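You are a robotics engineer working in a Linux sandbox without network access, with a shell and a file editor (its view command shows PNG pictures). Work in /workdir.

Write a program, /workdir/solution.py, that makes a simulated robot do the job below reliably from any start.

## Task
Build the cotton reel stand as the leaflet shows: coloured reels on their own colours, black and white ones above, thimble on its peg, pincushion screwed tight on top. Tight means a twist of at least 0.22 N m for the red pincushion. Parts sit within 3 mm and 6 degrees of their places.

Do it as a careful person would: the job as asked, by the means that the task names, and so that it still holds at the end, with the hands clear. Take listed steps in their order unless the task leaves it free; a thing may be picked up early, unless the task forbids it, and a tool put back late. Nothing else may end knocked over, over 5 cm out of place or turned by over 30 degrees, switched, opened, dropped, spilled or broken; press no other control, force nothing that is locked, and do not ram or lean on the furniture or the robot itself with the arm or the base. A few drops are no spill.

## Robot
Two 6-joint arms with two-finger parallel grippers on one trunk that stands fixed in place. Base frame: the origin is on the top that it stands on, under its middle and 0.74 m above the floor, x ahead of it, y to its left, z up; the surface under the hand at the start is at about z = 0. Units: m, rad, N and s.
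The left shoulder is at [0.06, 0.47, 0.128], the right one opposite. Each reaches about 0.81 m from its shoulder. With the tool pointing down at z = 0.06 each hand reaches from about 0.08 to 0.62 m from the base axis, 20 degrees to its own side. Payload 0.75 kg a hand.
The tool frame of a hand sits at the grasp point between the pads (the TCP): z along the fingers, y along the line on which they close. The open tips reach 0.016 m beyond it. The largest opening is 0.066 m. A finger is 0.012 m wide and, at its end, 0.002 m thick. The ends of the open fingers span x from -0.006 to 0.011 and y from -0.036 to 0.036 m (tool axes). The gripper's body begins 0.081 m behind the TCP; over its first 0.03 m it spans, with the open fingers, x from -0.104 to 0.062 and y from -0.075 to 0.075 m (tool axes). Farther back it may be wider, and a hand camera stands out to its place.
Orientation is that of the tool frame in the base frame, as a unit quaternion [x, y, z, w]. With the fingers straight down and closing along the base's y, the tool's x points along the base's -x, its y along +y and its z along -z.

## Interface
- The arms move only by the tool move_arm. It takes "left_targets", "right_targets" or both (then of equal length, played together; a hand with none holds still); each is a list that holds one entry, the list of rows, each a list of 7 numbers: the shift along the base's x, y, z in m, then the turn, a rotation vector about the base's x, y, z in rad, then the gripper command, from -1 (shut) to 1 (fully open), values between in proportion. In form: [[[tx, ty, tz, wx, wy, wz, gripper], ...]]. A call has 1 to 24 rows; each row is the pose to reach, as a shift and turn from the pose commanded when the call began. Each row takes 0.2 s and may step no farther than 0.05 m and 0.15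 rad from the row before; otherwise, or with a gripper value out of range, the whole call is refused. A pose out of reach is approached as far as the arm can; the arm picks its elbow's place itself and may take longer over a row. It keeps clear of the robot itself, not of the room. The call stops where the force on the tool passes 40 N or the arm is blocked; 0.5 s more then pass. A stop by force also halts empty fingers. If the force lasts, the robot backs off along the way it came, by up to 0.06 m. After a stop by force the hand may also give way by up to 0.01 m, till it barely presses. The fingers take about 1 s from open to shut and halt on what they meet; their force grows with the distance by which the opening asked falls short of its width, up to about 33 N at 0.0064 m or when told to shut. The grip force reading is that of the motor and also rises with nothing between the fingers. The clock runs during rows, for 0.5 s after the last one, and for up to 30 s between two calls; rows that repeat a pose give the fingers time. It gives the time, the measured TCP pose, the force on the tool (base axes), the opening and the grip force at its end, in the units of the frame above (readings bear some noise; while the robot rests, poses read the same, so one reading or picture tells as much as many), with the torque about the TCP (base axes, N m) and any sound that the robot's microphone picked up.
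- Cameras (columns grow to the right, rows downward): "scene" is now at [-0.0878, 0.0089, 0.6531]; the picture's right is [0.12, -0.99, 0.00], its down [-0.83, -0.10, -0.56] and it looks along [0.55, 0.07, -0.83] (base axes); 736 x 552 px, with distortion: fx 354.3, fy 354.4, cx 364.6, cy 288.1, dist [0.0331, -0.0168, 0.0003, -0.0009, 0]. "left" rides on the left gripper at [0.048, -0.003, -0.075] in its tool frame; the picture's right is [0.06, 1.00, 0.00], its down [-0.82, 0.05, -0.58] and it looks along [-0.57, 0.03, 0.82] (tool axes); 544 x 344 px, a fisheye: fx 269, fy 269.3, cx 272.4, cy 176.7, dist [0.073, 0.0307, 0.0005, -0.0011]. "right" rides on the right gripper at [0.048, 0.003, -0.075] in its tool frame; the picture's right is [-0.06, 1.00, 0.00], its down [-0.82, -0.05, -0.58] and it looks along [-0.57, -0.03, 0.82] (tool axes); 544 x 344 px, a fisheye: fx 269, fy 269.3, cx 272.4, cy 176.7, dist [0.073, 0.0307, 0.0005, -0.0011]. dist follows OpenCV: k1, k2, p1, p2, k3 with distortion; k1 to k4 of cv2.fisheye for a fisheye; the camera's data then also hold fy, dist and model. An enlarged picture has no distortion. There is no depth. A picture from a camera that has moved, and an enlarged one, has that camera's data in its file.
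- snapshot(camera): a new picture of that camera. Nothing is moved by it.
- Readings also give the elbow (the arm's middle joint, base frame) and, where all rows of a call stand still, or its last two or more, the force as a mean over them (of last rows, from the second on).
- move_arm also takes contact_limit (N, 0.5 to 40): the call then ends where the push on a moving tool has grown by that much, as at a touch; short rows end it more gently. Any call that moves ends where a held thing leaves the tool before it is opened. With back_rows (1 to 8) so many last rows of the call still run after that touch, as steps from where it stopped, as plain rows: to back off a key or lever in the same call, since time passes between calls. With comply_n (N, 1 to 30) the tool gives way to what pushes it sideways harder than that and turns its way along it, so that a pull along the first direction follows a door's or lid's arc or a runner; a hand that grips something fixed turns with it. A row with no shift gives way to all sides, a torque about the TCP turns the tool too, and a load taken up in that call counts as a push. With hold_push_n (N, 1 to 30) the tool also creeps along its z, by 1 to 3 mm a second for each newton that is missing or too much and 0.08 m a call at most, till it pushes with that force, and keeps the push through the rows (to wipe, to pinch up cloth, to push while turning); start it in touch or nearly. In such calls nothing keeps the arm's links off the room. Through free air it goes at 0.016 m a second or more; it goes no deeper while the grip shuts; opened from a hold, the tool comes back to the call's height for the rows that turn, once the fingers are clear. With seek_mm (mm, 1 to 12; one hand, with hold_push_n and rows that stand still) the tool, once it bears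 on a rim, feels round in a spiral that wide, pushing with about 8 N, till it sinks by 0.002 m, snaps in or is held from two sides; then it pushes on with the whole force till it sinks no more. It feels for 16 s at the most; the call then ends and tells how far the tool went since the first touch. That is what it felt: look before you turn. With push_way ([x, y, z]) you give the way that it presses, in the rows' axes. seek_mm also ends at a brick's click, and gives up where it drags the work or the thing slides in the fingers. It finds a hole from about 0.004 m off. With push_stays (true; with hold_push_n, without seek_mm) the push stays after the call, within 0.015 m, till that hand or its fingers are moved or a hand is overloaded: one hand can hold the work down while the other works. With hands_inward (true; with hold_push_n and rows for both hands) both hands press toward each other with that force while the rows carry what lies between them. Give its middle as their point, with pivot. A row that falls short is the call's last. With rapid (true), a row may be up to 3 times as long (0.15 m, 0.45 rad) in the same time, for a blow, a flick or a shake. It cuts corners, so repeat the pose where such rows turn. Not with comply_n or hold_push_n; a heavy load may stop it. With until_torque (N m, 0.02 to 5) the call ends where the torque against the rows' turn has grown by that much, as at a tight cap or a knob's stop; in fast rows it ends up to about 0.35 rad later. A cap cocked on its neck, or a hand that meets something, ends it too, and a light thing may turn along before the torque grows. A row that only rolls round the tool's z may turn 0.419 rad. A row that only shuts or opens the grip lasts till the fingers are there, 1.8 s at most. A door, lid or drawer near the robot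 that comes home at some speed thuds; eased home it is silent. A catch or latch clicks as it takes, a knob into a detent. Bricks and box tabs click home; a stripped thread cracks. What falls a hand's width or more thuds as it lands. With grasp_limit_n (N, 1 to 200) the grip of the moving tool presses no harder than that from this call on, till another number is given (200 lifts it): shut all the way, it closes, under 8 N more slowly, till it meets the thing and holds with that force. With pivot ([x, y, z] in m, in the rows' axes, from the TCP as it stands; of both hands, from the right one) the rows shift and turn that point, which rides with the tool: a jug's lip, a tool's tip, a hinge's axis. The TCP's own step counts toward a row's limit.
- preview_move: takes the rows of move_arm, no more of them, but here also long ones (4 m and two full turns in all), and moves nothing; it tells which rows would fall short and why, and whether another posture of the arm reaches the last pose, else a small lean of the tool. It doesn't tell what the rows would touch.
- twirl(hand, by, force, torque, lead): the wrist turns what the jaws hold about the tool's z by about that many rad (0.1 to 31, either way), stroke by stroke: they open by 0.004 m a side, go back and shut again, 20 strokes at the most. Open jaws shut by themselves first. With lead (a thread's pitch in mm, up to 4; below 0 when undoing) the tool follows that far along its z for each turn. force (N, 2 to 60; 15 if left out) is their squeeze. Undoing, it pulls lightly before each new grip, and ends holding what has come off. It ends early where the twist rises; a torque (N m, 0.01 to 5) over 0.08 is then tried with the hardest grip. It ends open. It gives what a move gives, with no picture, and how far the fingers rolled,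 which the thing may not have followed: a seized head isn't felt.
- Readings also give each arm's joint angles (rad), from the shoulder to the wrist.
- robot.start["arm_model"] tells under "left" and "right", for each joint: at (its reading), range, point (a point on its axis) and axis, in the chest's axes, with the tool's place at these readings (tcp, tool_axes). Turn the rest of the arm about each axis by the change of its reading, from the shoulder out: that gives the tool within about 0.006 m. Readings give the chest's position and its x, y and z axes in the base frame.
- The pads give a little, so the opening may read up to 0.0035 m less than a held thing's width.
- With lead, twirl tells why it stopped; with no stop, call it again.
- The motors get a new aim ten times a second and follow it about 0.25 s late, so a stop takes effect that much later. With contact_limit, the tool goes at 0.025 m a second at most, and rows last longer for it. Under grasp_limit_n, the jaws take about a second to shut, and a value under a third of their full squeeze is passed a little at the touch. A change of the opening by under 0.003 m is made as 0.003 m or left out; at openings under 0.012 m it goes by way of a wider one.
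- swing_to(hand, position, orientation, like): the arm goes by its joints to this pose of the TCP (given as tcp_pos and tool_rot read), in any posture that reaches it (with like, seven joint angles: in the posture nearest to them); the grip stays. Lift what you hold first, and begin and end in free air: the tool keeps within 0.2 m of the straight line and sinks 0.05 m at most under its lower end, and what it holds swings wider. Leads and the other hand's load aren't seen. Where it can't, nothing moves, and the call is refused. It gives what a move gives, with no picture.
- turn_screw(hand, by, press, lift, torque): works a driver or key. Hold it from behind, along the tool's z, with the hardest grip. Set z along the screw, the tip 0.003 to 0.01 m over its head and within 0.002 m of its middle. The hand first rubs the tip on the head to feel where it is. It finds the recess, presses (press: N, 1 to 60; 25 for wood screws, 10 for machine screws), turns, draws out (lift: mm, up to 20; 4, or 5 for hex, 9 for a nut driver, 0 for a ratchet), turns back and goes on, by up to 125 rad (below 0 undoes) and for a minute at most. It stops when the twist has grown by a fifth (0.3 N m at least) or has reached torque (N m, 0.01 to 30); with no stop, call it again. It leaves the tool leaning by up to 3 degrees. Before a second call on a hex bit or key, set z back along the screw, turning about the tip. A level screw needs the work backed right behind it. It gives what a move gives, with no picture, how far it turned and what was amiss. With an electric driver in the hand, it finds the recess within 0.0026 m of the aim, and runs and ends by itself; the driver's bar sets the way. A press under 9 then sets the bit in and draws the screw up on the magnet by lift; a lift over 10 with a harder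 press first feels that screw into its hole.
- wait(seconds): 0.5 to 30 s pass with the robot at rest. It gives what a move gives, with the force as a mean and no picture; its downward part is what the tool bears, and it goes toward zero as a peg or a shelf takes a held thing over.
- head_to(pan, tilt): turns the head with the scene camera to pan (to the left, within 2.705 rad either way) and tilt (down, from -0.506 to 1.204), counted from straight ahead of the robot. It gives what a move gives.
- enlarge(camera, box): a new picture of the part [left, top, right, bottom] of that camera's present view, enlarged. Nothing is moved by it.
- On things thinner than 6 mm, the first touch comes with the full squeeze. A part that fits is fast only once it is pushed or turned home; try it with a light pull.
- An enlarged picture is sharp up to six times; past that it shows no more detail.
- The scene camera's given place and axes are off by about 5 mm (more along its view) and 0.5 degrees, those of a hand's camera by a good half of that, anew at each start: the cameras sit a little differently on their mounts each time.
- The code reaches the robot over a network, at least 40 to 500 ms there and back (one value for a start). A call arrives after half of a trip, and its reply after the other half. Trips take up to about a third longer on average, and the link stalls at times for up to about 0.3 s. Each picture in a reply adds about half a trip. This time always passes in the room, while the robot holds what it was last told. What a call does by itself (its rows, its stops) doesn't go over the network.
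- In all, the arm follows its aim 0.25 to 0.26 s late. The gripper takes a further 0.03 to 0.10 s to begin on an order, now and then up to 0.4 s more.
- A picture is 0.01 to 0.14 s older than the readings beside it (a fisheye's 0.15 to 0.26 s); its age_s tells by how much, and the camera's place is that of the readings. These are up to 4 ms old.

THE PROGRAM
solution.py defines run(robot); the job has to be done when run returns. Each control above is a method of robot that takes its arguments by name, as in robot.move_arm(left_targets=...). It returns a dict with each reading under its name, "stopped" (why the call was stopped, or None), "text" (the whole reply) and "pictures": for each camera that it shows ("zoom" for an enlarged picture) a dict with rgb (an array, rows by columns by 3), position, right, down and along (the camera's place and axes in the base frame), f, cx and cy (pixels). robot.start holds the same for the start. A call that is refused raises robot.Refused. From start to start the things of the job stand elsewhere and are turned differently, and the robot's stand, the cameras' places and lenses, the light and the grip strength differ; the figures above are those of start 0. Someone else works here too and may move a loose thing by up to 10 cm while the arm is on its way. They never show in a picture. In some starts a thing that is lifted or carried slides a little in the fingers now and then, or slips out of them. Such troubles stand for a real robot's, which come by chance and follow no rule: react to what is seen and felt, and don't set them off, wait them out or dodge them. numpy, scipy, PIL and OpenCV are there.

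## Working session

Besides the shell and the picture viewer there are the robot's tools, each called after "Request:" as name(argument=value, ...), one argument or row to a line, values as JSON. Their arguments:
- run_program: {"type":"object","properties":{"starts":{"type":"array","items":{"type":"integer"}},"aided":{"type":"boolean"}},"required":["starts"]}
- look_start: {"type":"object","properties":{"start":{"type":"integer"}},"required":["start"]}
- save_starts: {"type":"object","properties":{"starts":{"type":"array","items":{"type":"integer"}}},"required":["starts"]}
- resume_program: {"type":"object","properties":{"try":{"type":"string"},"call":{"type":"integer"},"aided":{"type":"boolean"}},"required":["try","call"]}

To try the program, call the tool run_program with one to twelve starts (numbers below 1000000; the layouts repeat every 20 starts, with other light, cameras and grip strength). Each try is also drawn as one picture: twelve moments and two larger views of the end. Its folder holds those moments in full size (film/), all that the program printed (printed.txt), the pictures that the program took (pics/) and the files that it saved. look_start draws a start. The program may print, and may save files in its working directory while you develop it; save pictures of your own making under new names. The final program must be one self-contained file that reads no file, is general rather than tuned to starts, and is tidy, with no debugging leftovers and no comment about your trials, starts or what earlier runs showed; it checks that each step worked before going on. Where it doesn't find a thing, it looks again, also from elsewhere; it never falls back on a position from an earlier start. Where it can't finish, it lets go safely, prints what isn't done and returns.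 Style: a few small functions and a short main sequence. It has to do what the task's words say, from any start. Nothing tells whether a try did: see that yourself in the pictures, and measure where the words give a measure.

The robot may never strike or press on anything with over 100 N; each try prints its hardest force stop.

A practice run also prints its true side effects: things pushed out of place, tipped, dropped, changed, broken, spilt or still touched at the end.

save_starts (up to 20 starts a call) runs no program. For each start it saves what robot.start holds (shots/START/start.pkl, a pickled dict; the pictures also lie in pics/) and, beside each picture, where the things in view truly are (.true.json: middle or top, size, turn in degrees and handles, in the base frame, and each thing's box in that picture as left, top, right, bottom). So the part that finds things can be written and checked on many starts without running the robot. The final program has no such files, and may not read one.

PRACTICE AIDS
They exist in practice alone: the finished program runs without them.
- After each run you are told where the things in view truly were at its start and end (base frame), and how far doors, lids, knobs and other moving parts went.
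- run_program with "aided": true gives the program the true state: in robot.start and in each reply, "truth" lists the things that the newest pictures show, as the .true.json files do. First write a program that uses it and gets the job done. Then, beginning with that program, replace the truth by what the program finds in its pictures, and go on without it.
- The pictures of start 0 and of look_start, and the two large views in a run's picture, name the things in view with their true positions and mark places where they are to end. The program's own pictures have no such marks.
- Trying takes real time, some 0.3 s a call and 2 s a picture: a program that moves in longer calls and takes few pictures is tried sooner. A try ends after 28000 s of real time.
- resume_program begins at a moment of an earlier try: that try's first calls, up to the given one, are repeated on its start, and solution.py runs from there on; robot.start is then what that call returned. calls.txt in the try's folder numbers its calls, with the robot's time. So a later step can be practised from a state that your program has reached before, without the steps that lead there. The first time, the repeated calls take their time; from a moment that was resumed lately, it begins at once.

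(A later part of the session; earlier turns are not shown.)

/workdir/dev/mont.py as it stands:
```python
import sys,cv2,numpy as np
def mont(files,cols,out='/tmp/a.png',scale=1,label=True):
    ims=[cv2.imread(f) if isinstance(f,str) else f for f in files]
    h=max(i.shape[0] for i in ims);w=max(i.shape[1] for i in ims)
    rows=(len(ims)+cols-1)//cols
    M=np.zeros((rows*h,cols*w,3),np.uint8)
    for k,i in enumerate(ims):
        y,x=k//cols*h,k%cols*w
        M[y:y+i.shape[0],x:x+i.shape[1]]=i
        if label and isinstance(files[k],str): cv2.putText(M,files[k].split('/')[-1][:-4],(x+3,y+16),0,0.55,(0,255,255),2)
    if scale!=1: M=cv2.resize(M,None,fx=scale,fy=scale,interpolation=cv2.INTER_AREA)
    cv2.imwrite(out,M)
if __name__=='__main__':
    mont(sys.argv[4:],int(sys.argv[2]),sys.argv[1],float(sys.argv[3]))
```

```bash
cd /workdir && cat dev/parts.py
```

```text
from kin import *


# ---------------------------------------------------------------- the kit

WOOD, RIM, PALE, PAPER = (165, 130, 85), (205, 165, 110), (215, 190, 135), (205, 200, 185)
MAHOGANY, CHERRY, HOLE, BRASS = (105, 58, 48), (155, 88, 48), (40, 22, 14), (120, 75, 25)
GOLD, SILVER, STEEL, CRIMSON, CUP = (225, 185, 80), (200, 200, 200), (135, 125, 118), (140, 30, 55), (95, 60, 30)
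THREADS = {'yellow': (223, 195, 60), 'green': (80, 155, 65), 'teal': (58, 180, 165), 'blue': (62, 87, 177),
           'purple': (140, 77, 166), 'pink': (224, 152, 170), 'red': (210, 55, 57), 'orange': (223, 130, 60),
           'white': (227, 222, 215), 'black': (60, 58, 56)}
SPOTS = {colour: 0.074 * np.array([np.cos(k * np.pi / 4), np.sin(k * np.pi / 4)])
         for k, colour in enumerate(list(THREADS)[:8])}
TIER_PEGS = [(0.026, 0.026), (-0.026, 0.026), (-0.026, -0.026), (0.026, -0.026)]
THIMBLE_PEG = (0, -0.12)
FOOT_TOP, PEG_TOP, ROD_TOP, THREAD = 0.022, 0.054, 0.174, 0.004


class Kind(Shape):
    """A sort of thing. face: radius and height of its clearest circle; grip: the height at which it is held;
    pad: where that point then lies in the tool frame."""

    def __init__(self, name, colour, radius, height, face=None, grip=0.0):
        super().__init__()
        self.name, self.colour, self.radius, self.height, self.face, self.grip = name, colour, radius, height, face, grip
        self.width, self.flips, self.rests, self.pad = 2 * radius, False, [pose()], np.array([0.004, 0, 0.008])

    def coloured(self, r, z, spread):
        """Say where its colour shows best and how much that varies."""
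        angle = np.arange(12) * np.pi / 6
        self.patch, self.colour_spread = np.c_[r * np.cos(angle), r * np.sin(angle), np.full(12, z)], spread

    def topples(self, flips):
        """Say that it can lie on its side, and whether its two ends are alike."""
        self.flips = flips
        self.rests.append(pose([-self.height / 2, 0, self.width / 2], [0, np.pi / 2, 0]))

    @cached_property
    def turns(self):
        """The turns that leave it as it is."""
        spins = [pose(turn=UP * spin) for spin in np.radians(range(0, 360, 90 if self.square else 15))]
        return spins + [pose(UP * self.height, [0, np.pi, 0]) @ spin for spin in spins if self.flips]

    def outline(self, eye):
        if not self.flips or eye[2] > self.height / 2:
            return super().outline(eye)
        rows = super().outline(eye * [1, 1, -1] + UP * self.height) * ([1, 1, -1] * 3 + [1, 1, 1])
        rows[:, 2] += self.height
        return rows


def make_foot():
    foot = Kind('foot', MAHOGANY, 0.1, PEG_TOP)
    for colour, at in SPOTS.items():
        foot.ring(0.0184, FOOT_TOP, THREADS[colour], MAHOGANY, at, 28)
        foot.side((0.003, 0.025), (0.003, 0.046), at=at, count=4)
        foot.solid(0.003, 0, PEG_TOP - 0.002, at)
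    foot.side((0.003, 0.155), (0.003, 0.171), count=8)
    foot.solid(0.098, 0, FOOT_TOP - 0.0005)
    foot.solid(0.0056, 0, 0.149)
    foot.solid(0.003, 0, ROD_TOP)
    foot.solid(0.024, 0, 0.02, THIMBLE_PEG)
    foot.solid(0.006, 0, 0.038, THIMBLE_PEG)
    return foot


def make_reel(colour):
    label = np.array(THREADS[colour])
    reel = Kind(colour + ' reel', label, 0.016, 0.042, (0.0138, 0.042), 0.024)
    reel.coloured(0.009, 0.042, 0.2)
    reel.ring(0.0138, 0.042, label, RIM)
    reel.ring(0.0158, 0.042, RIM, WOOD)
    reel.ring(0.0042, 0.042, RIM if colour == 'black' else HOLE, label, count=16)
    reel.ring(0.0158, 0.0388, RIM, 0.6 * label)
    reel.ring(0.015, 0.0032, 0.6 * label, RIM)
    reel.side((0.015, 0.007), (0.015, 0.034), 0.6 * label, WOOD, count=10)
    reel.solid(0.0158, 0.0388, 0.042)
    reel.solid(0.015, 0, 0.042)
    reel.solid(0.0158, 0, 0.0032)
    reel.topples(flips=True)
    return reel


def make_pillar(name, height):
    pillar = Kind(name, MAHOGANY, 0.0135, height, (0.0062, height), height - 0.015)
    pillar.coloured(0.006, height / 3, 0.5)
    pillar.ring(0.00615, height, HOLE, MAHOGANY, count=24)
    pillar.ring(0.0134, height)
    pillar.ring(0.0134, 0, MAHOGANY, WOOD)
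    for low, high in (((0.0134, 0.01), (0.0134, 0.09)), ((0.011, 0.3), (0.0131, 0.45)), ((0.0131, 0.47), (0.0131, 0.53)),
                      ((0.0131, 0.55), (0.011, 0.7)), ((0.0134, 0.91), (0.0134, 0.99))):
        pillar.side(np.multiply(low, (1, height)), np.multiply(high, (1, height)), MAHOGANY, WOOD, count=4)
    for r, low, high in ((0.0134, 0, 0.1), (0.0105, 0, 1), (0.0128, 0.42, 0.58), (0.0134, 0.9, 1)):
        pillar.solid(r, low * height, high * height)
    pillar.topples(flips=True)
    return pillar


def make_tier():
    tier = Kind('tier', CHERRY, 0.056, 0.04, (0.0553, 0.0085), 0.021)
    tier.width, tier.square = 0.027, True
    tier.coloured(0.045, 0.008, 0.5)
    tier.ring(0.0553, 0.0085, count=60)
    tier.ring(0.0133, 0.0237, count=30)
    tier.side((0.0134, 0.01), (0.0134, 0.022), count=5)
    tier.solid(0.0133, 0, 0.0237)
    tier.solid(0.0555, 0, 0.008)
    corners = np.c_[np.sign(TIER_PEGS) * 0.00426, np.full(4, 0.024)]
    for at, a, b in zip(TIER_PEGS, corners, np.roll(corners, 1, axis=0)):
        tier.line(0.85 * a + 0.15 * b, 0.15 * a + 0.85 * b, unit(-(a + b) * [1, 1, 0]), HOLE, CHERRY, 5)
        tier.side((0.003, 0.011), (0.003, 0.034), BRASS, CHERRY, at)
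        tier.solid(0.003, 0, 0.038, at)
    return tier


def make_washer():
    washer = Kind('washer', GOLD, 0.017, 0.01, (0.016, 0.01), 0.0105)
    washer.coloured(0.01, 0.01, 0.5)
    washer.ring(0.0035, 0.01, HOLE, GOLD, count=24)
    washer.ring(0.016, 0.01, count=48)
    washer.ring(0.017, 0.001, BRASS, WOOD)
    washer.solid(0.017, 0.001, 0.009)
    washer.topples(flips=True)
    return washer


def make_thimble():
    thimble = Kind('thimble', SILVER, 0.0095, 0.024, (0.006, 0.024), 0.0115)
    thimble.width, thimble.pad[2] = 0.018, 0.0115
    thimble.coloured(0.003, 0.024, 0.35)
    thimble.ring(0.006, 0.024, SILVER, STEEL)
    thimble.side((0.009, 0.005), (0.0082, 0.018), STEEL, WOOD, count=4)
    thimble.solid(0.0085, 0, 0.02)
    thimble.solid(0.006, 0, 0.024)
    thimble.topples(flips=False)
    return thimble


def make_cushion():
    cushion = Kind('pincushion', CRIMSON, 0.024, 0.042, (0.024, 0.024), 0.017)
    cushion.pad[0] = 0
    cushion.coloured(0.012, 0.034, 0.3)
    cushion.ring(0.024, 0.02, CRIMSON, CUP, count=48)
    cushion.ring(0.024, 0.009, CUP, WOOD)
    cushion.side((0.024, 0.011), (0.024, 0.018), CUP, WOOD, count=3)
    angles = np.linspace(0.1, 1.2, 10)
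    dome = np.c_[0.024 * np.cos(angles), 0.02 + 0.022 * np.sin(angles)]
    for low, high in zip(dome, dome[1:]):
        cushion.side(low, (low + high) / 2, CRIMSON, WOOD, count=2)
        cushion.solid(high[0] - 0.001, 0.02, high[1])
    cushion.solid(0.024, 0.009, 0.02)
    cushion.solid(0.012, 0, 0.01)
    cushion.topples(flips=False)
    return cushion


def make_leaflet():
    leaflet = Kind('leaflet', PAPER, 0.1, 0.26)
    corners = np.array([[0, 0.211, 0.003], [0, -0.211, 0.003], [0.152, -0.211, 0.264], [0.152, 0.211, 0.264]])
    for a, b in zip(corners, np.roll(corners, 1, axis=0)):
        leaflet.line(a, b, unit(corners.mean(axis=0) - (a + b) / 2), PAPER, WOOD, 30)
    for z in np.arange(0.03, 0.28, 0.035):
        for y in np.linspace(-0.18, 0.18, 10):
            leaflet.solid(0.04, 0, z, (0.58 * z + 0.03, y))
    return leaflet


FOOT, LEAFLET, TIER, WASHER = make_foot(), make_leaflet(), make_tier(), make_washer()
THIMBLE, CUSHION = make_thimble(), make_cushion()
LONG_PILLAR, SHORT_PILLAR = make_pillar('long pillar', 0.068), make_pillar('short pillar', 0.04)
REELS = {colour: make_reel(colour) for colour in THREADS}


class Step:
    """A part's seat on the foot or tier, and how far the peg or rod that it goes over rises above that."""

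    def __init__(self, kind, at, height, tip, base=FOOT):
        self.kind, self.seat, self.rise, self.base = kind, pose([*at, height]), tip - height, base


STEPS = [Step(THIMBLE, THIMBLE_PEG, FOOT_TOP, 0.038), Step(LONG_PILLAR, (0, 0), FOOT_TOP, ROD_TOP),
         *[Step(REELS[colour], at, FOOT_TOP, PEG_TOP) for colour, at in SPOTS.items()],
         Step(TIER, (0, 0), 0.09, ROD_TOP), Step(SHORT_PILLAR, (0, 0), 0.114, ROD_TOP),
         *[Step(REELS[colour], at, 0.008, 0.04, TIER) for colour, at in zip(['black', 'white'] * 2, TIER_PEGS)],
         Step(WASHER, (0, 0), 0.154, ROD_TOP), Step(CUSHION, (0, 0), 0.164 + THREAD, ROD_TOP)]
```

```bash
cd /workdir && cat dev/vis.py dev/devlog.py
```

```text
from functools import cached_property

import cv2
import numpy as np
from scipy.optimize import linear_sum_assignment
from scipy.spatial.transform import Rotation

UP = np.array([0.0, 0.0, 1.0])


# ---------------------------------------------------------------- poses

def turned(vector):
    return cv2.Rodrigues(np.array(vector, float))[0]


def pose(position=(0, 0, 0), turn=(0, 0, 0)):
    """A 4x4 pose from a position and a rotation vector or matrix."""
    T = np.eye(4)
    T[:3, :3] = turn if np.ndim(turn) == 2 else turned(turn)
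    T[:3, 3] = position
    return T


def inverse(T):
    return pose(-T[:3, :3].T @ T[:3, 3], T[:3, :3].T)


def apply(T, points):
    return np.asarray(points) @ T[:3, :3].T + T[:3, 3]


def nudged(T, twist):
    """T shifted by twist[:3] and turned about its own origin by twist[3:]."""
    return pose(T[:3, 3] + twist[:3], turned(twist[3:]) @ T[:3, :3])


def gap(T, start):
    """The twist that nudges start into T."""
    turn = Rotation.from_matrix(T[:3, :3] @ start[:3, :3].T).as_rotvec()
    return np.r_[T[:3, 3] - start[:3, 3], turn]


def raised(T, height):
    return pose(UP * height) @ T


def flat(T, height=None):
    """The nearest upright pose."""
    yaw = np.arctan2(T[1, 0] - T[0, 1], T[0, 0] + T[1, 1])
    return pose([*T[:2, 3], T[2, 3] if height is None else height], UP * yaw)


def unit(v):
    return v / (np.linalg.norm(v, axis=-1, keepdims=True) + 1e-12)


# ---------------------------------------------------------------- pictures

class View:
    """A picture and its camera; eye is the camera's pose, which may be corrected later."""

    def __init__(self, picture):
        self.data = picture
        axes = np.array([picture['right'], picture['down'], picture['along']], float).T
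        self.read = pose(picture['position'], Rotation.from_matrix(axes).as_matrix())
        self.eye = self.read.copy()
        self.rgb = cv2.GaussianBlur(picture['rgb'].astype(np.float32), (0, 0), 0.8)
        self.size = np.array(self.rgb.shape[1::-1])
        self.covers = []

    def pixels(self, points):
        d, local = self.data, apply(inverse(self.eye), points)
        xy = local[..., :2] / np.maximum(local[..., 2:], 1e-3)
        r = np.linalg.norm(xy, axis=-1, keepdims=True) + 1e-9
        if d.get('model') == 'fisheye':
            a = np.arctan(r)
            xy = xy / r * a * np.polyval([*d['dist'][::-1], 1], a * a)
        elif d.get('model') == 'radial':
            xy = xy * np.polyval([*d['dist'][1::-1], 1], np.minimum(r * r, 2))
        return xy * [d['f'], d.get('fy', d['f'])] + [d['cx'] - 0.5, d['cy'] - 0.5]

    def colours(self, pixels):
        flat = pixels.reshape(len(pixels), -1, 2).astype(np.float32)
        found = cv2.remap(self.rgb, flat, None, cv2.INTER_LINEAR, borderMode=cv2.BORDER_REPLICATE)
        return found.reshape(pixels.shape[:-1] + (3,))

    def shows(self, pixels):
        inside = ((pixels > 3) & (pixels < self.size - 4)).all(axis=-1)
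        for hull in self.covers:
            edge = np.roll(hull, -1, axis=0) - hull
            offset = pixels[..., None, :] - hull
            inside &= (edge[:, 0] * offset[..., 1] < edge[:, 1] * offset[..., 0]).any(axis=-1)
        return inside


def tone(rgb):
    """Log colour with the brightness played down, so that steps hardly depend on the light."""
    level = np.log(np.asarray(rgb, np.float32) + 12)
    return 1.5 * level - 1.1 * level.mean(axis=-1, keepdims=True)


# ---------------------------------------------------------------- shapes

class Shape:
    """Edges to look for (with the colours inside and outside of each) and cylinders that hide things."""

    def __init__(self):
        self.edges, self.sides, self.solids, self.square = [], [], [], False

    def add(self, points, inward, inside, outside):
        step = np.zeros(3) if outside is None else unit(tone(inside) - tone(outside))
        along = unit(np.gradient(points, axis=0))
        self.edges.append(np.hstack(np.broadcast_arrays(points, along, inward, step)))

    def ring(self, r, z, inside=None, outside=None, at=(0, 0), count=36):
        angle = np.arange(-1, count + 1) * 2 * np.pi / count
        out = np.c_[np.cos(angle), np.sin(angle), 0 * angle]
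        self.add(r * out + [*at, z], -out, inside, outside)
        self.edges[-1] = self.edges[-1][1:-1]

    def line(self, start, end, inward, inside=None, outside=None, count=8):
        self.add(np.linspace(start, end, count), np.array(inward, float), inside, outside)

    def side(self, low, high, inside=None, outside=None, at=(0, 0), count=8):
        """The outline of a cone between (radius, height) low and high."""
        step = np.zeros(3) if outside is None else unit(tone(inside) - tone(outside))
        slope = (high[0] - low[0]) / (high[1] - low[1])
        self.sides += [[*at, r, z, slope, sign, *step] for r, z in np.linspace(low, high, count) for sign in (-1, 1)]

    def solid(self, r, low, high, at=(0, 0)):
        self.solids.append([*at, r, low, high])

    def include(self, other, T):
        """Add the edges and cylinders of another shape, standing upright at pose T."""
        R, lift = T[:3, :3], T[2, 3]
        self.edges += [np.c_[apply(T, e[:, :3]), e[:, 3:6] @ R.T, e[:, 6:9] @ R.T, e[:, 9:]] for e in other.edges]
        self.sides += [[*apply(T, [x, y, 0])[:2], r, z + lift, *rest] for x, y, r, z, *rest in other.sides]
        self.solids += [[*apply(T, [x, y, 0])[:2], r, low + lift, high + lift] for x, y, r, low, high in other.solids]

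    def outline(self, eye):
        """Rows of point, tangent, inward direction and colour step, as seen from eye."""
        rows = list(self.edges)
        if self.sides:
            table = np.array(self.sides)
            x, y, r, z, slope, sign = table[:, :6].T
            touch = (r - slope * (z - eye[2])) / np.hypot(eye[0] - x, eye[1] - y)
            angle = np.arctan2(eye[1] - y, eye[0] - x) + sign * np.arccos(np.clip(touch, -1, 1))
            out = np.c_[np.cos(angle), np.sin(angle), 0 * angle]
            rows.append(np.c_[np.c_[x, y, z] + r[:, None] * out, unit(UP + slope[:, None] * out), -out, table[:, 6:]])
        return np.vstack(rows)

    def hides(self, points, eye, swell=0.0):
        if not self.solids:
            return np.zeros(len(points), bool)
        x, y, r, low, high = np.array(self.solids).T[..., None]
        way = eye - points + 1e-9
        dx, dy = points[:, 0] - x, points[:, 1] - y
        ends = np.sort([(low - swell - points[:, 2]) / way[:, 2], (high + swell - points[:, 2]) / way[:, 2]], axis=0)
        t = np.clip(-(dx * way[:, 0] + dy * way[:, 1]) / (way[:, 0] ** 2 + way[:, 1] ** 2 + 1e-12),
                    np.maximum(ends[0], 0), ends[1])
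        crossed = np.hypot(dx + t * way[:, 0], dy + t * way[:, 1]) < r + swell
        return (crossed & (ends[1] > 0) & (ends[0] < 1)).any(axis=0)


class Thing:
    """A shape at a pose."""

    def __init__(self, kind, T):
        self.kind, self.pose = kind, T

    def hides(self, points, view):
        back = inverse(self.pose)
        return self.kind.hides(apply(back, points), apply(back, view.eye[:3, 3]), 0.001)

    def posts(self):
        """Upright cylinders that contain it, as rows of x, y, radius and top."""
        x, y, r, low, high = np.array(self.kind.solids).T
        lean = np.linalg.norm(self.pose[:2, 2])
        levels = np.linspace(high, low, 1 if lean < 0.1 else 4)
        return np.vstack([np.insert(apply(self.pose, np.c_[x, y, z]) + np.outer(lean * r, UP), 2, r, axis=1) for z in levels])


# ---------------------------------------------------------------- fitting shapes to pictures

def visible_edges(view, shape, T, blockers=()):
    """Points, pixels, outward normals and colour steps of the edges that the view can show."""
    eye = apply(inverse(T), view.eye[:3, 3])
    rows = shape.outline(eye)
    points = apply(T, rows[:, :3])
    pixels = view.pixels(points)
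    keep = view.shows(pixels) & ~shape.hides(rows[:, :3], eye, -0.0002)
    for other in blockers:
        keep &= ~other.hides(points, view)
    along = unit(view.pixels(apply(T, rows[:, :3] + 1e-4 * rows[:, 3:6])) - pixels)
    normals = along[:, ::-1] * [1, -1]
    inward = view.pixels(apply(T, rows[:, :3] + 1e-4 * rows[:, 6:9])) - pixels
    normals *= np.where((normals * inward).sum(axis=1) > 0, -1, 1)[:, None]
    return points[keep], pixels[keep], normals[keep], rows[keep, 9:], keep


def edge_match(inner, outer, steps):
    """0 to 1: how much a pair of tones looks like the edge that is looked for."""
    change = inner - outer
    size = np.linalg.norm(change, axis=-1) + 1e-6
    agree = np.where(steps.any(axis=-1), (change * steps).sum(axis=-1) / size, 0.6)
    return size ** 2 / (size ** 2 + 0.12 ** 2) * np.clip(0.25 + 0.9 * agree, 0, 1) ** 1.5


def edge_offsets(view, pixels, normals, steps, spread):
    """For each edge point, how far along its normal the likeliest edge lies, and how good that is."""
    reach = int(2.5 * spread) + 3
    s = np.arange(-reach, reach + 1)
    strip = view.colours(pixels[:, None] + s[:, None] * normals[:, None])
    tones = tone(strip)
    slope = np.linalg.norm(strip[:, 2:] - strip[:, :-2], axis=-1)
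    before, here, after = slope[:, :-2], slope[:, 1:-1], slope[:, 2:]
    good = edge_match(tones[:, :-4], tones[:, 4:], steps[:, None]) * ((here >= before) & (here > after))
    good *= 0.6 + 0.4 * here / (here.max(axis=1, keepdims=True) + 1e-6)
    place = s[2:-2] + 0.5 * (before - after) / np.minimum(before - 2 * here + after, -1e-6)
    best = np.arange(len(good)), np.argmax(good * np.exp(-0.5 * (s[2:-2] / spread) ** 2), axis=1)
    return np.where(good[best] > 0, place[best], 0), good[best]


def refine(view, shape, T, prior, weight, blockers=(), spreads=(5, 4, 3, 2.5, 2, 1.5, 1.5, 1.5)):
    """Pull pose T onto the picture's edges. Gives the pose, its score and the edges' information matrix."""
    score, information = 0.0, np.zeros((6, 6))
    for spread in spreads:
        points, pixels, normals, steps, _ = visible_edges(view, shape, T, blockers)
        if len(points) < 12:
            return T, 0.0, np.zeros((6, 6))
        offsets, good = edge_offsets(view, pixels, normals, steps, spread)
        moved = view.pixels(points[:, None] + 1e-5 * np.eye(3)) - pixels[:, None]
        pull = (moved * normals[:, None]).sum(axis=-1) / 1e-5
        J = np.c_[pull, np.cross(points - T[:3, 3], pull)]
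        twist = np.zeros(6)
        for _ in range(3):
            w = good / (1 + ((offsets - J @ twist) / (0.6 * spread)) ** 2) ** 2 / spread ** 2
            information = J.T @ (J * w[:, None])
            twist = np.linalg.solve(information + weight, J.T @ (w * offsets) + weight @ gap(prior, T))
        T = nudged(T, twist)
        score = np.sum(good * np.exp(-0.5 * ((offsets - J @ twist) / 1.2) ** 2)) / (len(good) + 10)
    return T, score, information


def coarse_shifts(view, shape, T, reach, blockers=(), count=3):
    """The few shifts of the whole outline, within reach pixels, that match the picture best."""
    _, pixels, normals, steps, _ = visible_edges(view, shape, T, blockers)
    if len(pixels) < 12:
        return []
    some = slice(None, None, len(pixels) // 130 + 1)
    pixels, normals, steps = pixels[some, None], normals[some, None], steps[some, None]
    stride = max(1.5, reach / 20)
    line = np.arange(-reach, reach + stride, stride)
    shifts = np.stack(np.meshgrid(line, line), axis=-1).reshape(-1, 2)
    inner, outer = (tone(view.colours(pixels + shifts + k * (1 + stride) * normals)) for k in (-1, 1))
    scores = edge_match(inner, outer, steps).mean(axis=0).reshape(len(line), -1).astype(np.float32)
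    peaks = np.flatnonzero(scores == cv2.dilate(scores, np.ones((5, 5))))
    return shifts[peaks[np.argsort(-scores.ravel()[peaks])[:count]]]


def locate(view, shape, prior, spread, reach, blockers=()):
    """Find a shape near its expected pose. spread: the prior's deviations; reach: search radius in metres."""
    weight = np.diag(1 / np.square(spread))
    middle = apply(prior, shape.outline(np.ones(3))[:, :3].mean(axis=0))
    scale = apply(inverse(view.eye), middle)[2] / view.data['f']
    shifts = [np.zeros(2), *coarse_shifts(view, shape, prior, reach / scale, blockers)]
    yaws = [0, -spread[5], spread[5]] if shape.square else [0]
    starts = [nudged(prior, np.r_[view.eye[:3, :2] @ shift * scale, 0, 0, yaw]) for shift in shifts for yaw in yaws]
    return max((refine(view, shape, T, prior, weight, blockers) for T in starts), key=lambda fit: fit[1])
import time as _time # dev
_T0 = _time.time() # dev
_N = [0] # dev
def log(*a): # dev
    np.set_printoptions(precision=2, suppress=True, linewidth=250) # dev
    with open('log.txt', 'a') as f: print('%4d' % (_time.time() - _T0), *['%.2f' % x if isinstance(x, (float, np.floating)) else x for x in a], file=f) # dev
def mm(g): return np.r_[g[:3] * 1e3, np.degrees(g[3:])].round(1) # dev
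def keep(name, view, items): # dev
    import pickle # dev
    _N[0] += 1 # dev
    im = np.ascontiguousarray(np.asarray(view.data['rgb'])[:, :, ::-1]); k = 2 if im.shape[1] < 600 else 1 # dev
    im = cv2.resize(im, None, fx=k, fy=k, interpolation=cv2.INTER_CUBIC) # dev
    for shape, T, bl in items: # dev
        P, px, n, st, _ = visible_edges(view, shape, T, bl) # dev
        if len(px): # dev
            for p, o, g in zip(px, *edge_offsets(view, px, n, st, 1.5)): # dev
                cv2.circle(im, tuple(np.round(((p + .5) * k - .5) * 16).astype(int)), 20, (0, 255, 0) if g > .3 and abs(o) < 1.2 else (255, 0, 255) if g > .3 else (255, 120, 0), -1, cv2.LINE_AA, 4) # dev
    for h in view.covers: cv2.polylines(im, [np.round(np.clip(h, -5000, 5000) * k).astype(np.int32)], True, (0, 255, 255)) # dev
    cv2.imwrite('k%03d_%s.jpg' % (_N[0], name.replace(' ', '_')), im) # dev
    d = dict(view.data); d['rgb'] = cv2.imencode('.png', np.asarray(d['rgb']))[1] # dev
    pickle.dump((d, view.eye, view.covers, [(getattr(s, 'name', ''), T, [(b.kind.name, b.pose) for b in bl]) for s, T, bl in items]), open('k%03d.pkl' % _N[0], 'wb')) # dev
    return 'k%03d' % _N[0] # dev
class Counted: # dev
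    def __init__(s, robot): s.r, s.n, s.start, s.Refused = robot, 0, robot.start, robot.Refused # dev
    def __getattr__(s, name): # dev
        def call(**k): # dev
            s.n += 1; r = getattr(s.r, name)(**k) # dev
            if r.get('stopped'): log('STOP', s.n, name, r['stopped']) # dev
            m = [l for l in r.get('text', '').split('\n') if 'sound' in l.lower() or 'microphone' in l.lower()] # dev
            if m: log('SOUND', s.n, m) # dev
            m = [l for l in r.get('text', '').split('\n') if name == 'move_arm' and l and not l.startswith(('left_', 'right_', 'chest', 'head', 'time_s', 'stopped')) and 'allow a turn' not in l] # dev
            if m: log('TEXT', s.n, m) # dev
            return r # dev
        return call # dev
def _pickler(base, f, robot): # dev
    G = {k: v for k, v in globals().items() if isinstance(v, type) and v.__module__ == View.__module__} # dev
    G.update({'kind ' + k.name: k for k in [FOOT, LEAFLET] + [s.kind for s in STEPS]}, robot=robot) # dev
    ids = {id(v): k for k, v in G.items()} # dev
    class P(base): # dev
        def persistent_id(s, o): return ids.get(id(o)) # dev
        def persistent_load(s, k): return G[k] # dev
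    return P(f) # dev
def save_state(cell, i): # dev
    import pickle # dev
    if type(cell.robot.r).__name__ != 'R': # dev
        m = cell.first_view; cell.first_view = None # dev
        if i == 0: pickle.dump(dict(m.data), open('first.pkl', 'wb')) # dev
        sc = cell.scene; rgb, cell.scene.rgb = sc.rgb, None; d = sc.data; sc.data = dict(d, rgb=None) # dev
        for a in cell.arms: a.reply = {k: v for k, v in a.reply.items() if k not in ('pictures', 'truth')} # dev
        with open('state%02d.pkl' % i, 'wb') as f: _pickler(pickle.Pickler, f, cell.robot).dump(cell) # dev
        cell.first_view = m # dev
    log('== step', i, 'call', cell.robot.n) # dev
def load_state(robot, path): # dev
    import pickle # dev
    with open(path, 'rb') as f: cell = _pickler(pickle.Unpickler, f, robot).load() # dev
    import os # dev
    d = pickle.load(open(os.path.dirname(path) + '/first.pkl', 'rb')); cell.first_view = Overview([d]) # dev
    for a in cell.arms: a.__dict__.setdefault('shunned', []) # dev
    cell.steps = [s for s in STEPS[len(STEPS) - len(cell.steps):]] if hasattr(cell, 'steps') else [] # dev
    return cell # dev
```

```bash
cd /workdir/runs/020_start12 && python3 ../../dev/mont.py /tmp/m.png 3 0.6 k045_*.jpg k047_*.jpg k048_*.jpg k050_*.jpg k055_*.jpg k056_*.jpg
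```

```text
(no output)
```

View /tmp/m.png

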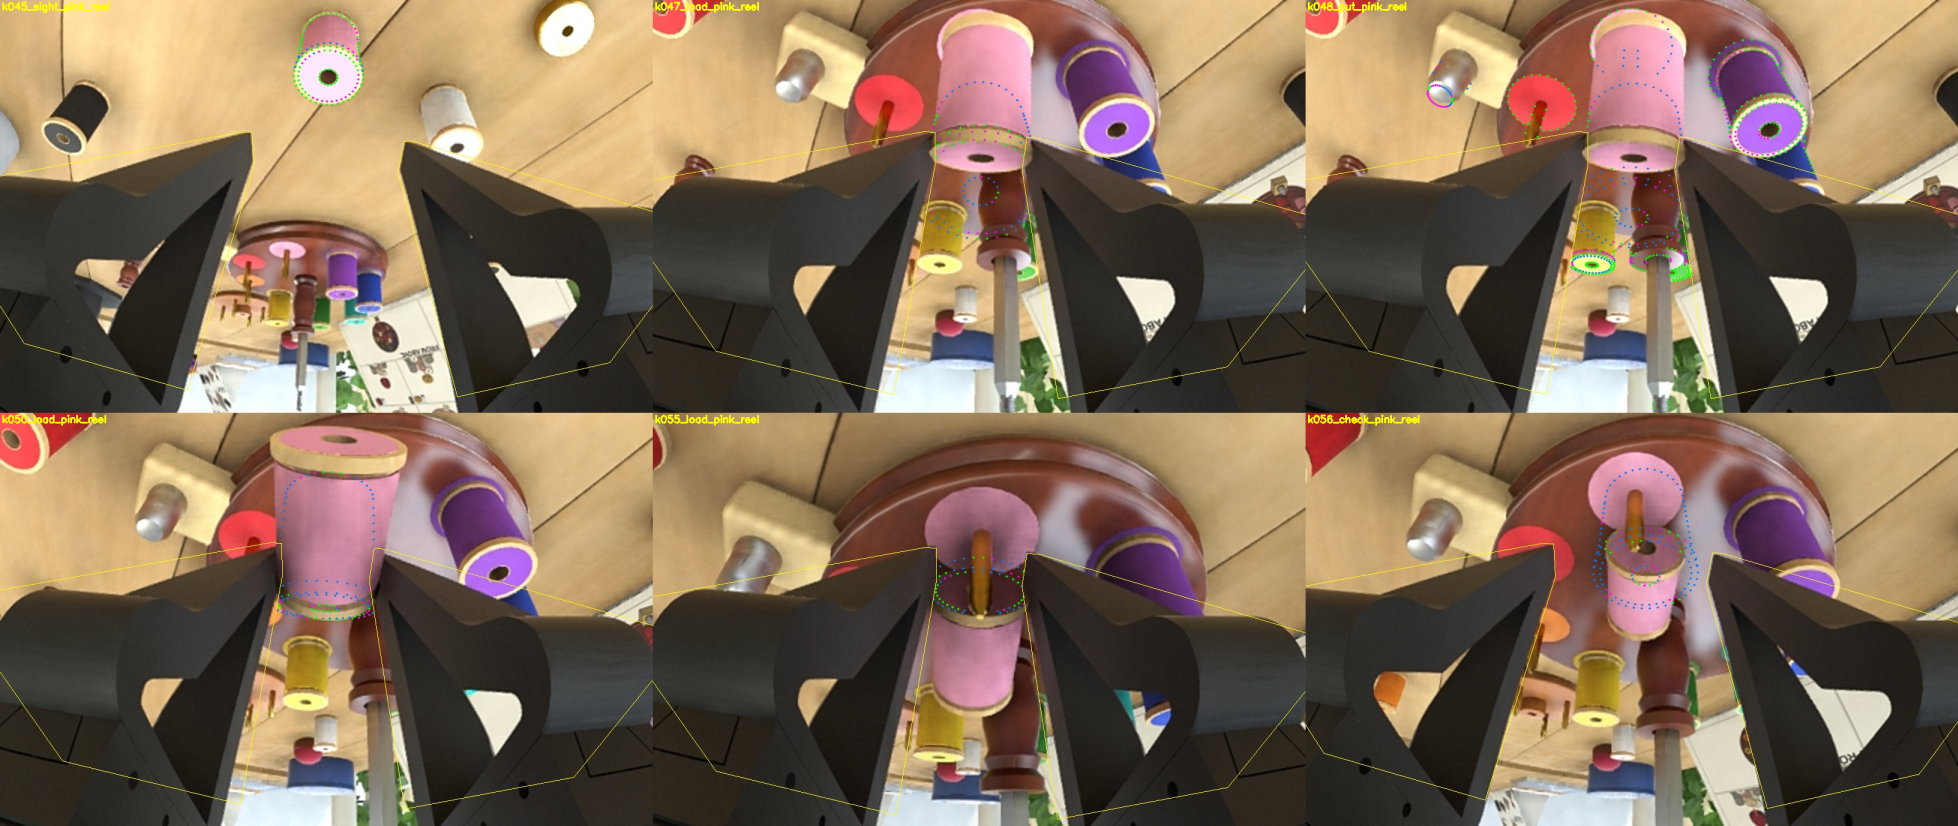

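```bash
cd /workdir && for r in 012 013 014 015 016 020; do echo "$r: starts $(ls -d runs/${r}_* | wc -l) left-tool $(cat runs/${r}_*/log.txt | grep -c 'STOP.*left the tool') picks $(cat runs/${r}_*/log.txt | grep -c ' pick ')"; done; grep -h -E "^ *[0-9]+ +load" runs/020_*/log.txt | awk '$3<0.4 || $4<0.45' | cut -c1-120 | head -70
```

```text
012: starts 4 left-tool 2 picks 40
013: starts 12 left-tool 4 picks 199
014: starts 1 left-tool 0 picks 0
015: starts 1 left-tool 0 picks 0
016: starts 1 left-tool 0 picks 0
020: starts 12 left-tool 0 picks 208
 366   load 0.34 0.75 [-2.9 -0.3  0.3  0.  -8.4 -0. ] w 29.30 k037
 759   load 0.00 0.38 [ 1.5  0.1 -1.7  0.2  4.3 -0.1] w 29.40 k077
 972   load 0.37 0.45 [-0.6 -0.7  0.2 -0.2 -0.2  0.1] w 32.80 
 153   load 0.31 0.39 [-0.3 -0.6  0.2 -0.3  0.2  0.1] w 17.70 k021
 220   load 0.31 0.39 [ 0.4 -0.7  0.7 -0.4  0.1  0.1] w 17.70 k026
 289   load 0.31 0.39 [ 0.3 -0.6  0.7 -0.4  0.2  0.1] w 17.70 k031
 346   load 0.32 0.40 [ 0.3 -0.7  0.7 -0.4  0.1  0.2] w 17.70 k036
 403   load 0.32 0.40 [ 0.  -0.5  0.4 -0.3  0.2  0.1] w 17.70 k041
 454   load 0.30 0.38 [ 0.5 -0.6  0.7 -0.3  0.   0.1] w 17.70 k046
 506   load 0.31 0.39 [ 0.4 -0.7  0.7 -0.4  0.1  0.1] w 17.70 k051
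 567   load 0.31 0.39 [-0.1 -0.7  0.4 -0.4  0.3  0.1] w 17.70 k056
 459   load 0.11 0.20 [ -2.3  -0.2   1.    0.1 -15.6  -0. ] w 29.30 k047
 502   load 0.07 0.19 [10.6 -0.1  7.1 -0.3 23.   0.2] w 29.30 k050
 530   load 0.06 0.14 [ 0.2 -0.1  0.2 -0.1 -0.1  0. ] w 29.30 k053
 552   load 0.08 0.25 [ 8.7  0.2 17.  -0.1 13.5  0. ] w 28.60 k055
 507   load 0.17 0.66 [ 4.2 -0.6 -6.   0.2 17.2 -0.1] w 29.10 k053
 141   load 0.27 0.56 [ 8.6  1.8 -8.9 -0.2 11.9  0.2] w 24.50 k021
 950   load 0.33 0.52 [ 2.4  0.3 -3.1  0.3  9.4 -0.1] w 45.90 k092
 999   load 0.36 0.56 [ 0.8  0.2 -1.7 -0.5  6.7  0.3] w 45.60 
 266   load 0.11 0.51 [ -8.8  -0.   -4.7   0.3 -33.3  -0. ] w 29.30 k034
 531   load 0.27 0.36 [-1.5 -0.2 -5.3 -0.1  5.4  0.1] w 29.30 k054
 622   load 0.15 0.67 [ 3.7 -0.  14.7  0.2 -6.9 -0.1] w 29.30 k059
 903   load 0.19 0.65 [ 3.5  0.  -4.6  0.4 10.1 -0.2] w 29.30 k083
1035   load 0.38 0.62 [-1.2  0.1 -1.6  0.6 -6.8 -0.1] w 29.30 
1100   load 0.14 0.61 [ 1.   0.1 -5.4  0.2  9.4 -0.1] w 29.30 k102
1201   load 0.10 0.64 [ 1.6 -0.1  8.9 -0.2 -4.5  0.1] w 29.30 k111
1307   load 0.36 0.44 [ 0.4  0.3 -0.1  0.1 -0.7 -0. ] w 46.90 
1325   load 0.37 0.45 [ 0.1 -0.2  0.6 -0.1 -0.6  0. ] w 46.90 
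 121   load 0.36 0.44 [-0.6 -0.3  0.4 -0.1  0.6  0. ] w 18.00 
 236   load 0.21 0.65 [ 2.9  1.1  4.1 -0.8 -1.8  0.4] w 29.00 k028
 905   load 0.34 0.57 [-1.7  0.3 -1.6 -0.2 -7.5  0.1] w 29.30 k088
1169   load 0.39 0.47 [ 0.5  0.5  0.   0.1  0.4 -0. ] w 46.80 
 796   load 0.20 0.63 [ 4.1  0.6 -2.3  0.6 13.5 -0.3] w 29.30 k073
 865   load 0.15 0.65 [ 7.2  1.  21.6 -0.2 -0.3  0.1] w 29.30 k079
 949   load 0.39 0.66 [ 4.3 -0.6 -2.1  0.6  6.8 -0.3] w 29.30 
 630   load 0.39 0.47 [-0.1 -0.  -0.   0.   0.2 -0. ] w 30.60 
1006   load 0.38 0.46 [-1.   0.5  0.2  0.2  0.  -0.1] w 31.90 cat: 'runs/014_*/log.txt': No such file or directory
cat: 'runs/014_*/log.txt': No such file or directory
cat: 'runs/015_*/log.txt': No such file or directory
cat: 'runs/015_*/log.txt': No such file or directory
```

```bash
cd /workdir && sed -n 1,45p runs/020_start1/log.txt | cut -c1-170; grep -n -A45 "^ *[0-9]* pick tier" runs/020_start19/log.txt | cut -c1-150 | head -60
```

```text
  18 survey foot [np.float64(0.81), np.float64(0.81)] [ 0. -0. -0. -0.  0. -0.]
  33   on seat? 0.10 1.56
  33 found thi 0.68 lon 0.56 yel 0.50 gre 0.66 tea 0.66 blu 0.60 pur 0.65 pin 0.45 red 0.67 ora 0.63 tie 0.65 sho 0.64 bla 0.61 whi 0.60 bla 0.60 whi 0.60 was 0.62 pin 0.
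  33 survey 18 of 18 k001
  39    miss [-12.8  -1.2  -8.6   0.2   1.4  -0.3]
  41  cal left 0.82 [-4.6 12.4  2.3 -0.4  1.7  2.8] k002
  44  cal left 0.83 [-2.4 -0.9 -0.7  0.2  0.  -0.1] k003
  46    miss [  0.    1.4 -13.    1.4   0.5  -0.1]
  48  cal left 0.81 [-1.3  0.1 -0.4  0.1 -0.1 -0.2] k004
  51  cal left 0.82 [ 0.2  0.2 -0.  -0.   0.1  0.1] k005
  54  cal left 0.81 [-0.3  0.2  0.4 -0.1  0.  -0. ] k006
  58  cal left 0.82 [ 0.2  0.4  0.1 -0.   0.  -0. ] k007
  60    miss [  1.1  -4.  -10.7  -0.6  -0.6  -0.2]
  61  cal left 0.84 [ 0.1  0.1 -0.   0.  -0.   0. ] k008
  64  cal left 0.84 [ 0.2  0.2 -0.   0.  -0.   0. ] k009
  64  state [ -1.17   0.55   4.37   3.03  -2.58  -0.48   9.7    0.87  -1.38 -24.67 -10.69 -31.4   -2.39  -1.32  -0.53   2.7   -5.09  -0.43]
  66    miss [-0.2  1.9  8.1  0.1 -1.   0.5]
  69    miss [-10.2  -2.6  -5.1  -0.6   0.6   0.6]
  70  cal right 0.80 [-7.2 -9.5 -2.8 -0.1  4.4 -4.5] k010
  73  cal right 0.79 [-0.8 -0.9  0.9  0.1  0.2  0. ] k011
  77  cal right 0.84 [-0.6 -0.4 -0.4 -0.   0.1 -0.1] k012
  80  cal right 0.78 [ 0.2 -0.3 -0.3 -0.1  0.1 -0.1] k013
  84  cal right 0.83 [-0.4  0.9  0.6  0.   0.  -0. ] k014
  87  cal right 0.86 [-0.4 -0.1 -0.7 -0.   0.1  0.1] k015
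  89  cal right 0.84 [ 0.1  0.4 -0.2  0.   0.   0. ] k016
  92  cal right 0.83 [-0.1 -0.2 -0.2  0.   0.  -0. ] k017
  92  state [ -1.86  -1.02   0.97   2.04   0.4   -0.16  13.     4.82   0.33 -56.51 -50.07 -46.77  -1.85   1.53   5.87  -7.57  -0.12   0.12]
  92 == step 0 call 49
  93 pick thimble left 10
  99 sight thimble left 0.64 [ 0.4  1.1 -0.1 -0.   0.  -0. ] k018
 104   at [-0.8  0.1 -0.1 -0.   0.1  0.1] width 17.70 20.10
 111  watch 0.00 [0. 0. 0. 0. 0. 0.] k019
 111 TROUBLE the stand is not where it was call 59
 111 == step 100 call 59
 117    miss [4.2 2.2 7.2 0.1 0.  0.5]
 130 survey foot [np.float64(0.81), np.float64(0.81)] [-0. -0. -0. -0.  0. -0.]
 137 found lon 0.56 yel 0.50 gre 0.66 tea 0.66 blu 0.60 pur 0.64 pin 0.45 red 0.67 ora 0.64 tie 0.65 sho 0.62 bla 0.61 whi 0.61 bla 0.60 whi 0.60 was 0.62 pin 0.45
 138 survey 17 of 17 k020
 151    miss [-7.2  3.7 -1.3  0.1  0.2 -0.3]
 153   load 0.31 0.39 [-0.3 -0.6  0.2 -0.3  0.2  0.1] w 17.70 k021
 160   over [-0.9 -0.2  2.7  0.1  0.3 -0.2]
 162   put down [ 0.3  0.1 -0.7  0.1  0.   0.1]
 164    miss [ -0.5   1.8 -13.4   1.1   0.1  -0.1]
 165   check 0.39 [ 0.4  0.1 -0.3  0.   0.   0. ] open 42.00 k022
 166 pick thimble left 20
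182: 521 pick tier right 20
183- 523    miss [-10.2  -6.2  12.    1.1   3.2   1.9]
184- 525 sight tier right 0.62 [ 0.3 -0.1  0.7  0.1 -0.1 -0.1] k062
185- 530   at [-0.5  0.6  0.3  0.4  0.3  1.2] width 25.80 22.30
186- 531    miss [10.2  6.5  3.2  1.9 -2.1 -2.6]
187- 541    miss [ 10.9  -1.  -14.8  -3.9  -3.5  -8.7]
188- 541 TROUBLE the right arm fell short call 294
189- 541 == step 110 call 294
190- 551    miss [ 26.4 -39.8   9.9  -0.1  -1.    0.4]
191- 551 TROUBLE the right arm fell short call 296
192- 551 == step 210 call 296
193- 566 survey foot [np.float64(0.55), np.float64(0.55)] [-0.1 -0.2  0.  -0.  -0.  -0.1]
194- 573 found sho 0.56 bla 0.58 whi 0.55 bla 0.58 whi 0.58 was 0.55 pin 0.42
195- 573 survey 7 of 7 k063
196- 584    miss [-16.4  27.  -22.1  -4.2   2.2   6.3]
197- 584 TROUBLE the right arm fell short call 312
198- 584 == step 310 call 312
199- 589    miss [ 14.9 -25.4  26.6  -2.9  -4.7  -5.1]
200- 589 TROUBLE the right arm fell short call 314
201- 589 == step 410 call 314
202- 601 survey foot [np.float64(0.55), np.float64(0.55)] [-0.  0.  0. -0. -0.  0.]
203- 602 found sho 0.56 bla 0.58 whi 0.58 bla 0.58 whi 0.55 was 0.55 pin 0.44
204- 602 survey 7 of 7 k064
205- 614    miss [ -2.7  21.  -25.7 -11.8  -8.1   3.3]
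206- 614 TROUBLE the right arm fell short call 331
207- 614 == step 510 call 331
208- 622    miss [  1.1 -20.   27.6 -12.6  -7.6  -0.8]
209- 622 TROUBLE the right arm fell short call 335
210- 622 == step 610 call 335
211- 624    miss [ -5.2 -10.2  -9.4  -0.3   1.2  -1.8]
212- 635 survey foot [np.float64(0.55), np.float64(0.55)] [ 0.  0.  0. -0. -0.  0.]
213- 638 found sho 0.56 bla 0.58 whi 0.58 bla 0.57 whi 0.55 was 0.56 pin 0.42
214- 638 survey 7 of 7 k065
215- 646    miss [-40.6  42.9 -16.7   8.3  -4.3   8.2]
216- 646 TROUBLE the right arm fell short call 351
217- 646 == step 710 call 351
218- 653    miss [ 52.1 -35.3  19.7  -8.4   2.3  -8.6]
219- 653 TROUBLE the right arm fell short call 355
220- 653 == step 810 call 355
221- 667 survey foot [np.float64(0.55), np.float64(0.55)] [ 0. -0.  0. -0. -0. -0.]
222- 676 found sho 0.56 bla 0.58 whi 0.58 bla 0.57 whi 0.55 was 0.55 pin 0.42
223- 677 survey 7 of 7 k066
224- 688    miss [-41.6  15.5 -31.   -8.8  -1.9   4.7]
```

View /workdir/runs/020_start19/film.png

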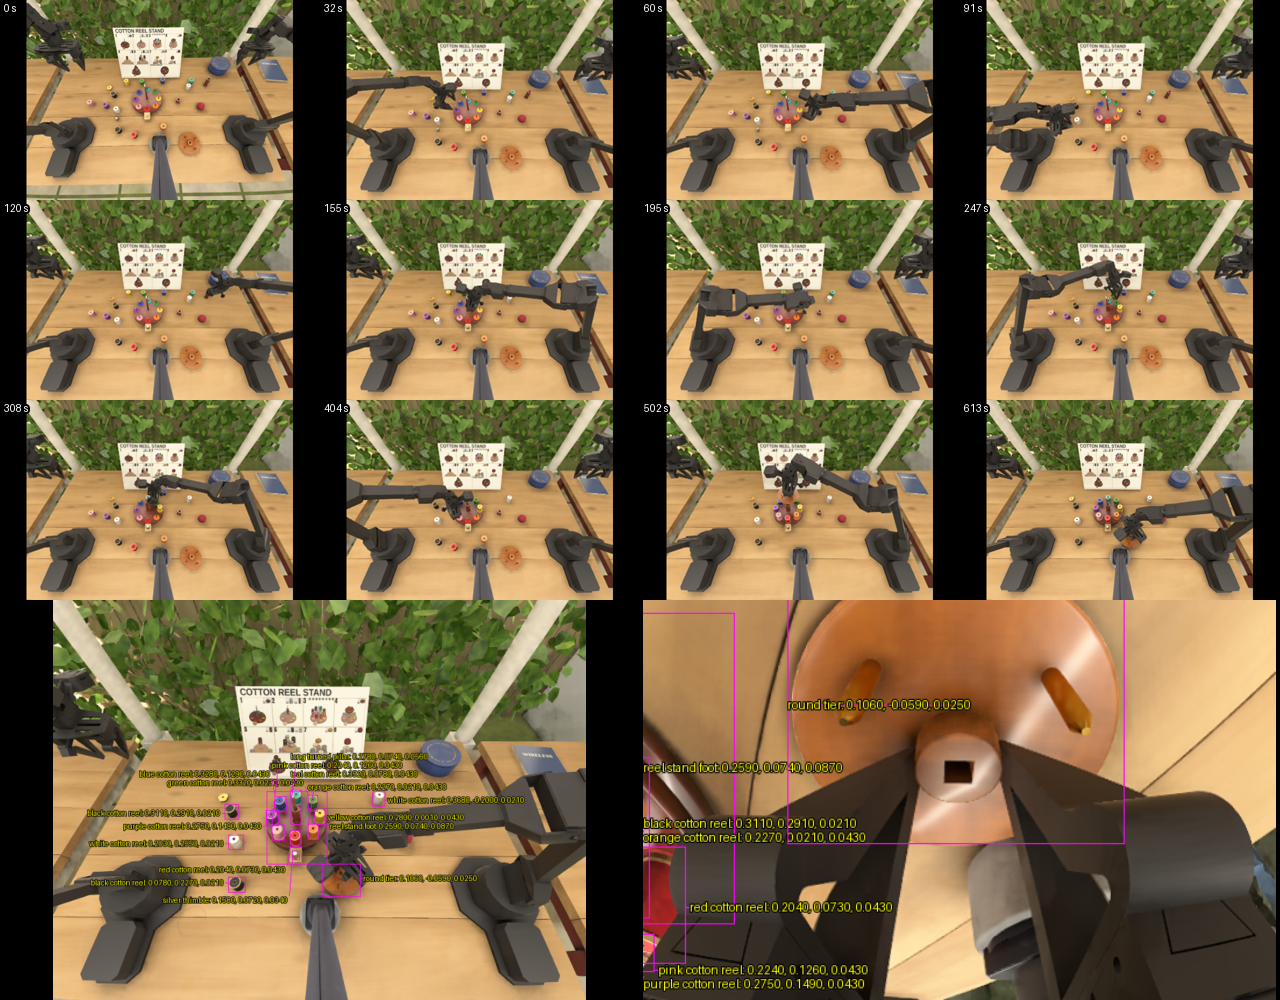

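```bash
cd /workdir && sed -n 286,300p runs/020_start19/calls.txt | cut -c1-420; ls runs/020_start19/film | head -20; cat dev/kin.py | head -60
```

```text
286 488.4 s move_arm
287 489.9 s move_arm
288 491.4 s move_arm
289 492.5 s move_arm
290 493.6 s move_arm
291 494.9 s move_arm
292 497.1 s move_arm
293 501.9 s move_arm
294 503.4 s move_arm
295 504.3 s move_arm
296 509.3 s move_arm
297 510.2 s move_arm
298 512.0 s move_arm
299 512.1 s enlarge
300 512.4 s enlarge
00_0s.png
01_32s.png
02_60s.png
03_91s.png
04_120s.png
05_155s.png
06_195s.png
07_247s.png
08_308s.png
09_404s.png
10_502s.png
11_613s.png
from vis import *


# ---------------------------------------------------------------- kinematics

JOINTS = [0, 1, 3, 4, 5, 6]


def cross_matrix(v):
    return np.array([[0, -v[2], v[1]], [v[2], 0, -v[0]], [-v[1], v[0], 0]])


class Chain:
    """An arm's kinematics, from the robot's own model."""

    def __init__(self, start, hand):
        model, chest = start['arm_model'][hand], np.array(start['chest position'])
        self.home = np.array(model['at'])[JOINTS]
        self.limits = np.array(model['range'])[JOINTS]
        self.points = np.array(model['point'])[JOINTS] + chest
        self.axes = unit(np.array(model['axis'])[JOINTS])
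        self.tool = pose(model['tcp'] + chest, Rotation.from_matrix(np.transpose(model['tool_axes'])).as_matrix())
        upright, (_, self.shoulder, elbow, _, wrist, _), axes = self.links(np.zeros(6))
        self.lengths = np.linalg.norm([elbow - self.shoulder, wrist - elbow, upright[:3, 3] - wrist], axis=1)
        self.crook, self.sense = np.arctan2(*(elbow - self.shoulder)[::2]), np.sign(axes[0, 2])

    def links(self, q):
        """The tool's pose, and each joint's place and axis."""
        R, shift, points, axes = np.eye(3), np.zeros(3), np.zeros((6, 3)), np.zeros((6, 3))
        for j, angle in enumerate(q - self.home):
            points[j], axes[j] = R @ self.points[j] + shift, R @ self.axes[j]
            R = R @ turned(self.axes[j] * angle)
            shift = points[j] - R @ self.points[j]
        return pose(shift, R) @ self.tool, points, axes

    def forward(self, q):
        return self.links(q)[0]

    def solve(self, T):
        """The joint angles, elbow up, that bring the tool to pose T or else nearest to it."""
        upper, fore, hand = self.lengths
        x, y, z = T[:3, 3] - hand * T[:3, 2] - self.shoulder
        bend = np.arccos(np.clip((x * x + y * y + z * z - upper ** 2 - fore ** 2) / (2 * upper * fore), -1, 1))
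        lean = np.arctan2(np.hypot(x, y), z) - np.arctan2(fore * np.sin(bend), upper + fore * np.cos(bend))
        waist = np.arctan2(y, x)
        M = (turned(UP * waist) @ turned([0, lean + bend, 0])).T @ T[:3, :3]
        waist, roll, spin = self.sense * np.array([waist, np.arctan2(M[1, 2], M[0, 2]), np.arctan2(M[2, 1], -M[2, 0])])
        return np.array([waist, lean - self.crook, bend + self.crook, roll, np.arccos(np.clip(M[2, 2], -1, 1)), spin])

    def jacobian(self, q, about=None):
        T, points, axes = self.links(q)
        return np.c_[np.cross(axes, (T[:3, 3] if about is None else about) - points), axes].T


class Calibration:
    """Kalman filter for the errors of a camera's mount and of the arm that carries it, if any."""

    def __init__(self, chain=None):
        self.chain = chain
        mount, joints, sag, base = [0.003] * 3 + [0.007] * 3, [0.02] * 3 + [0.05] * 3, [0.02] * 3, [0.008, 0.008, 0.001]
```

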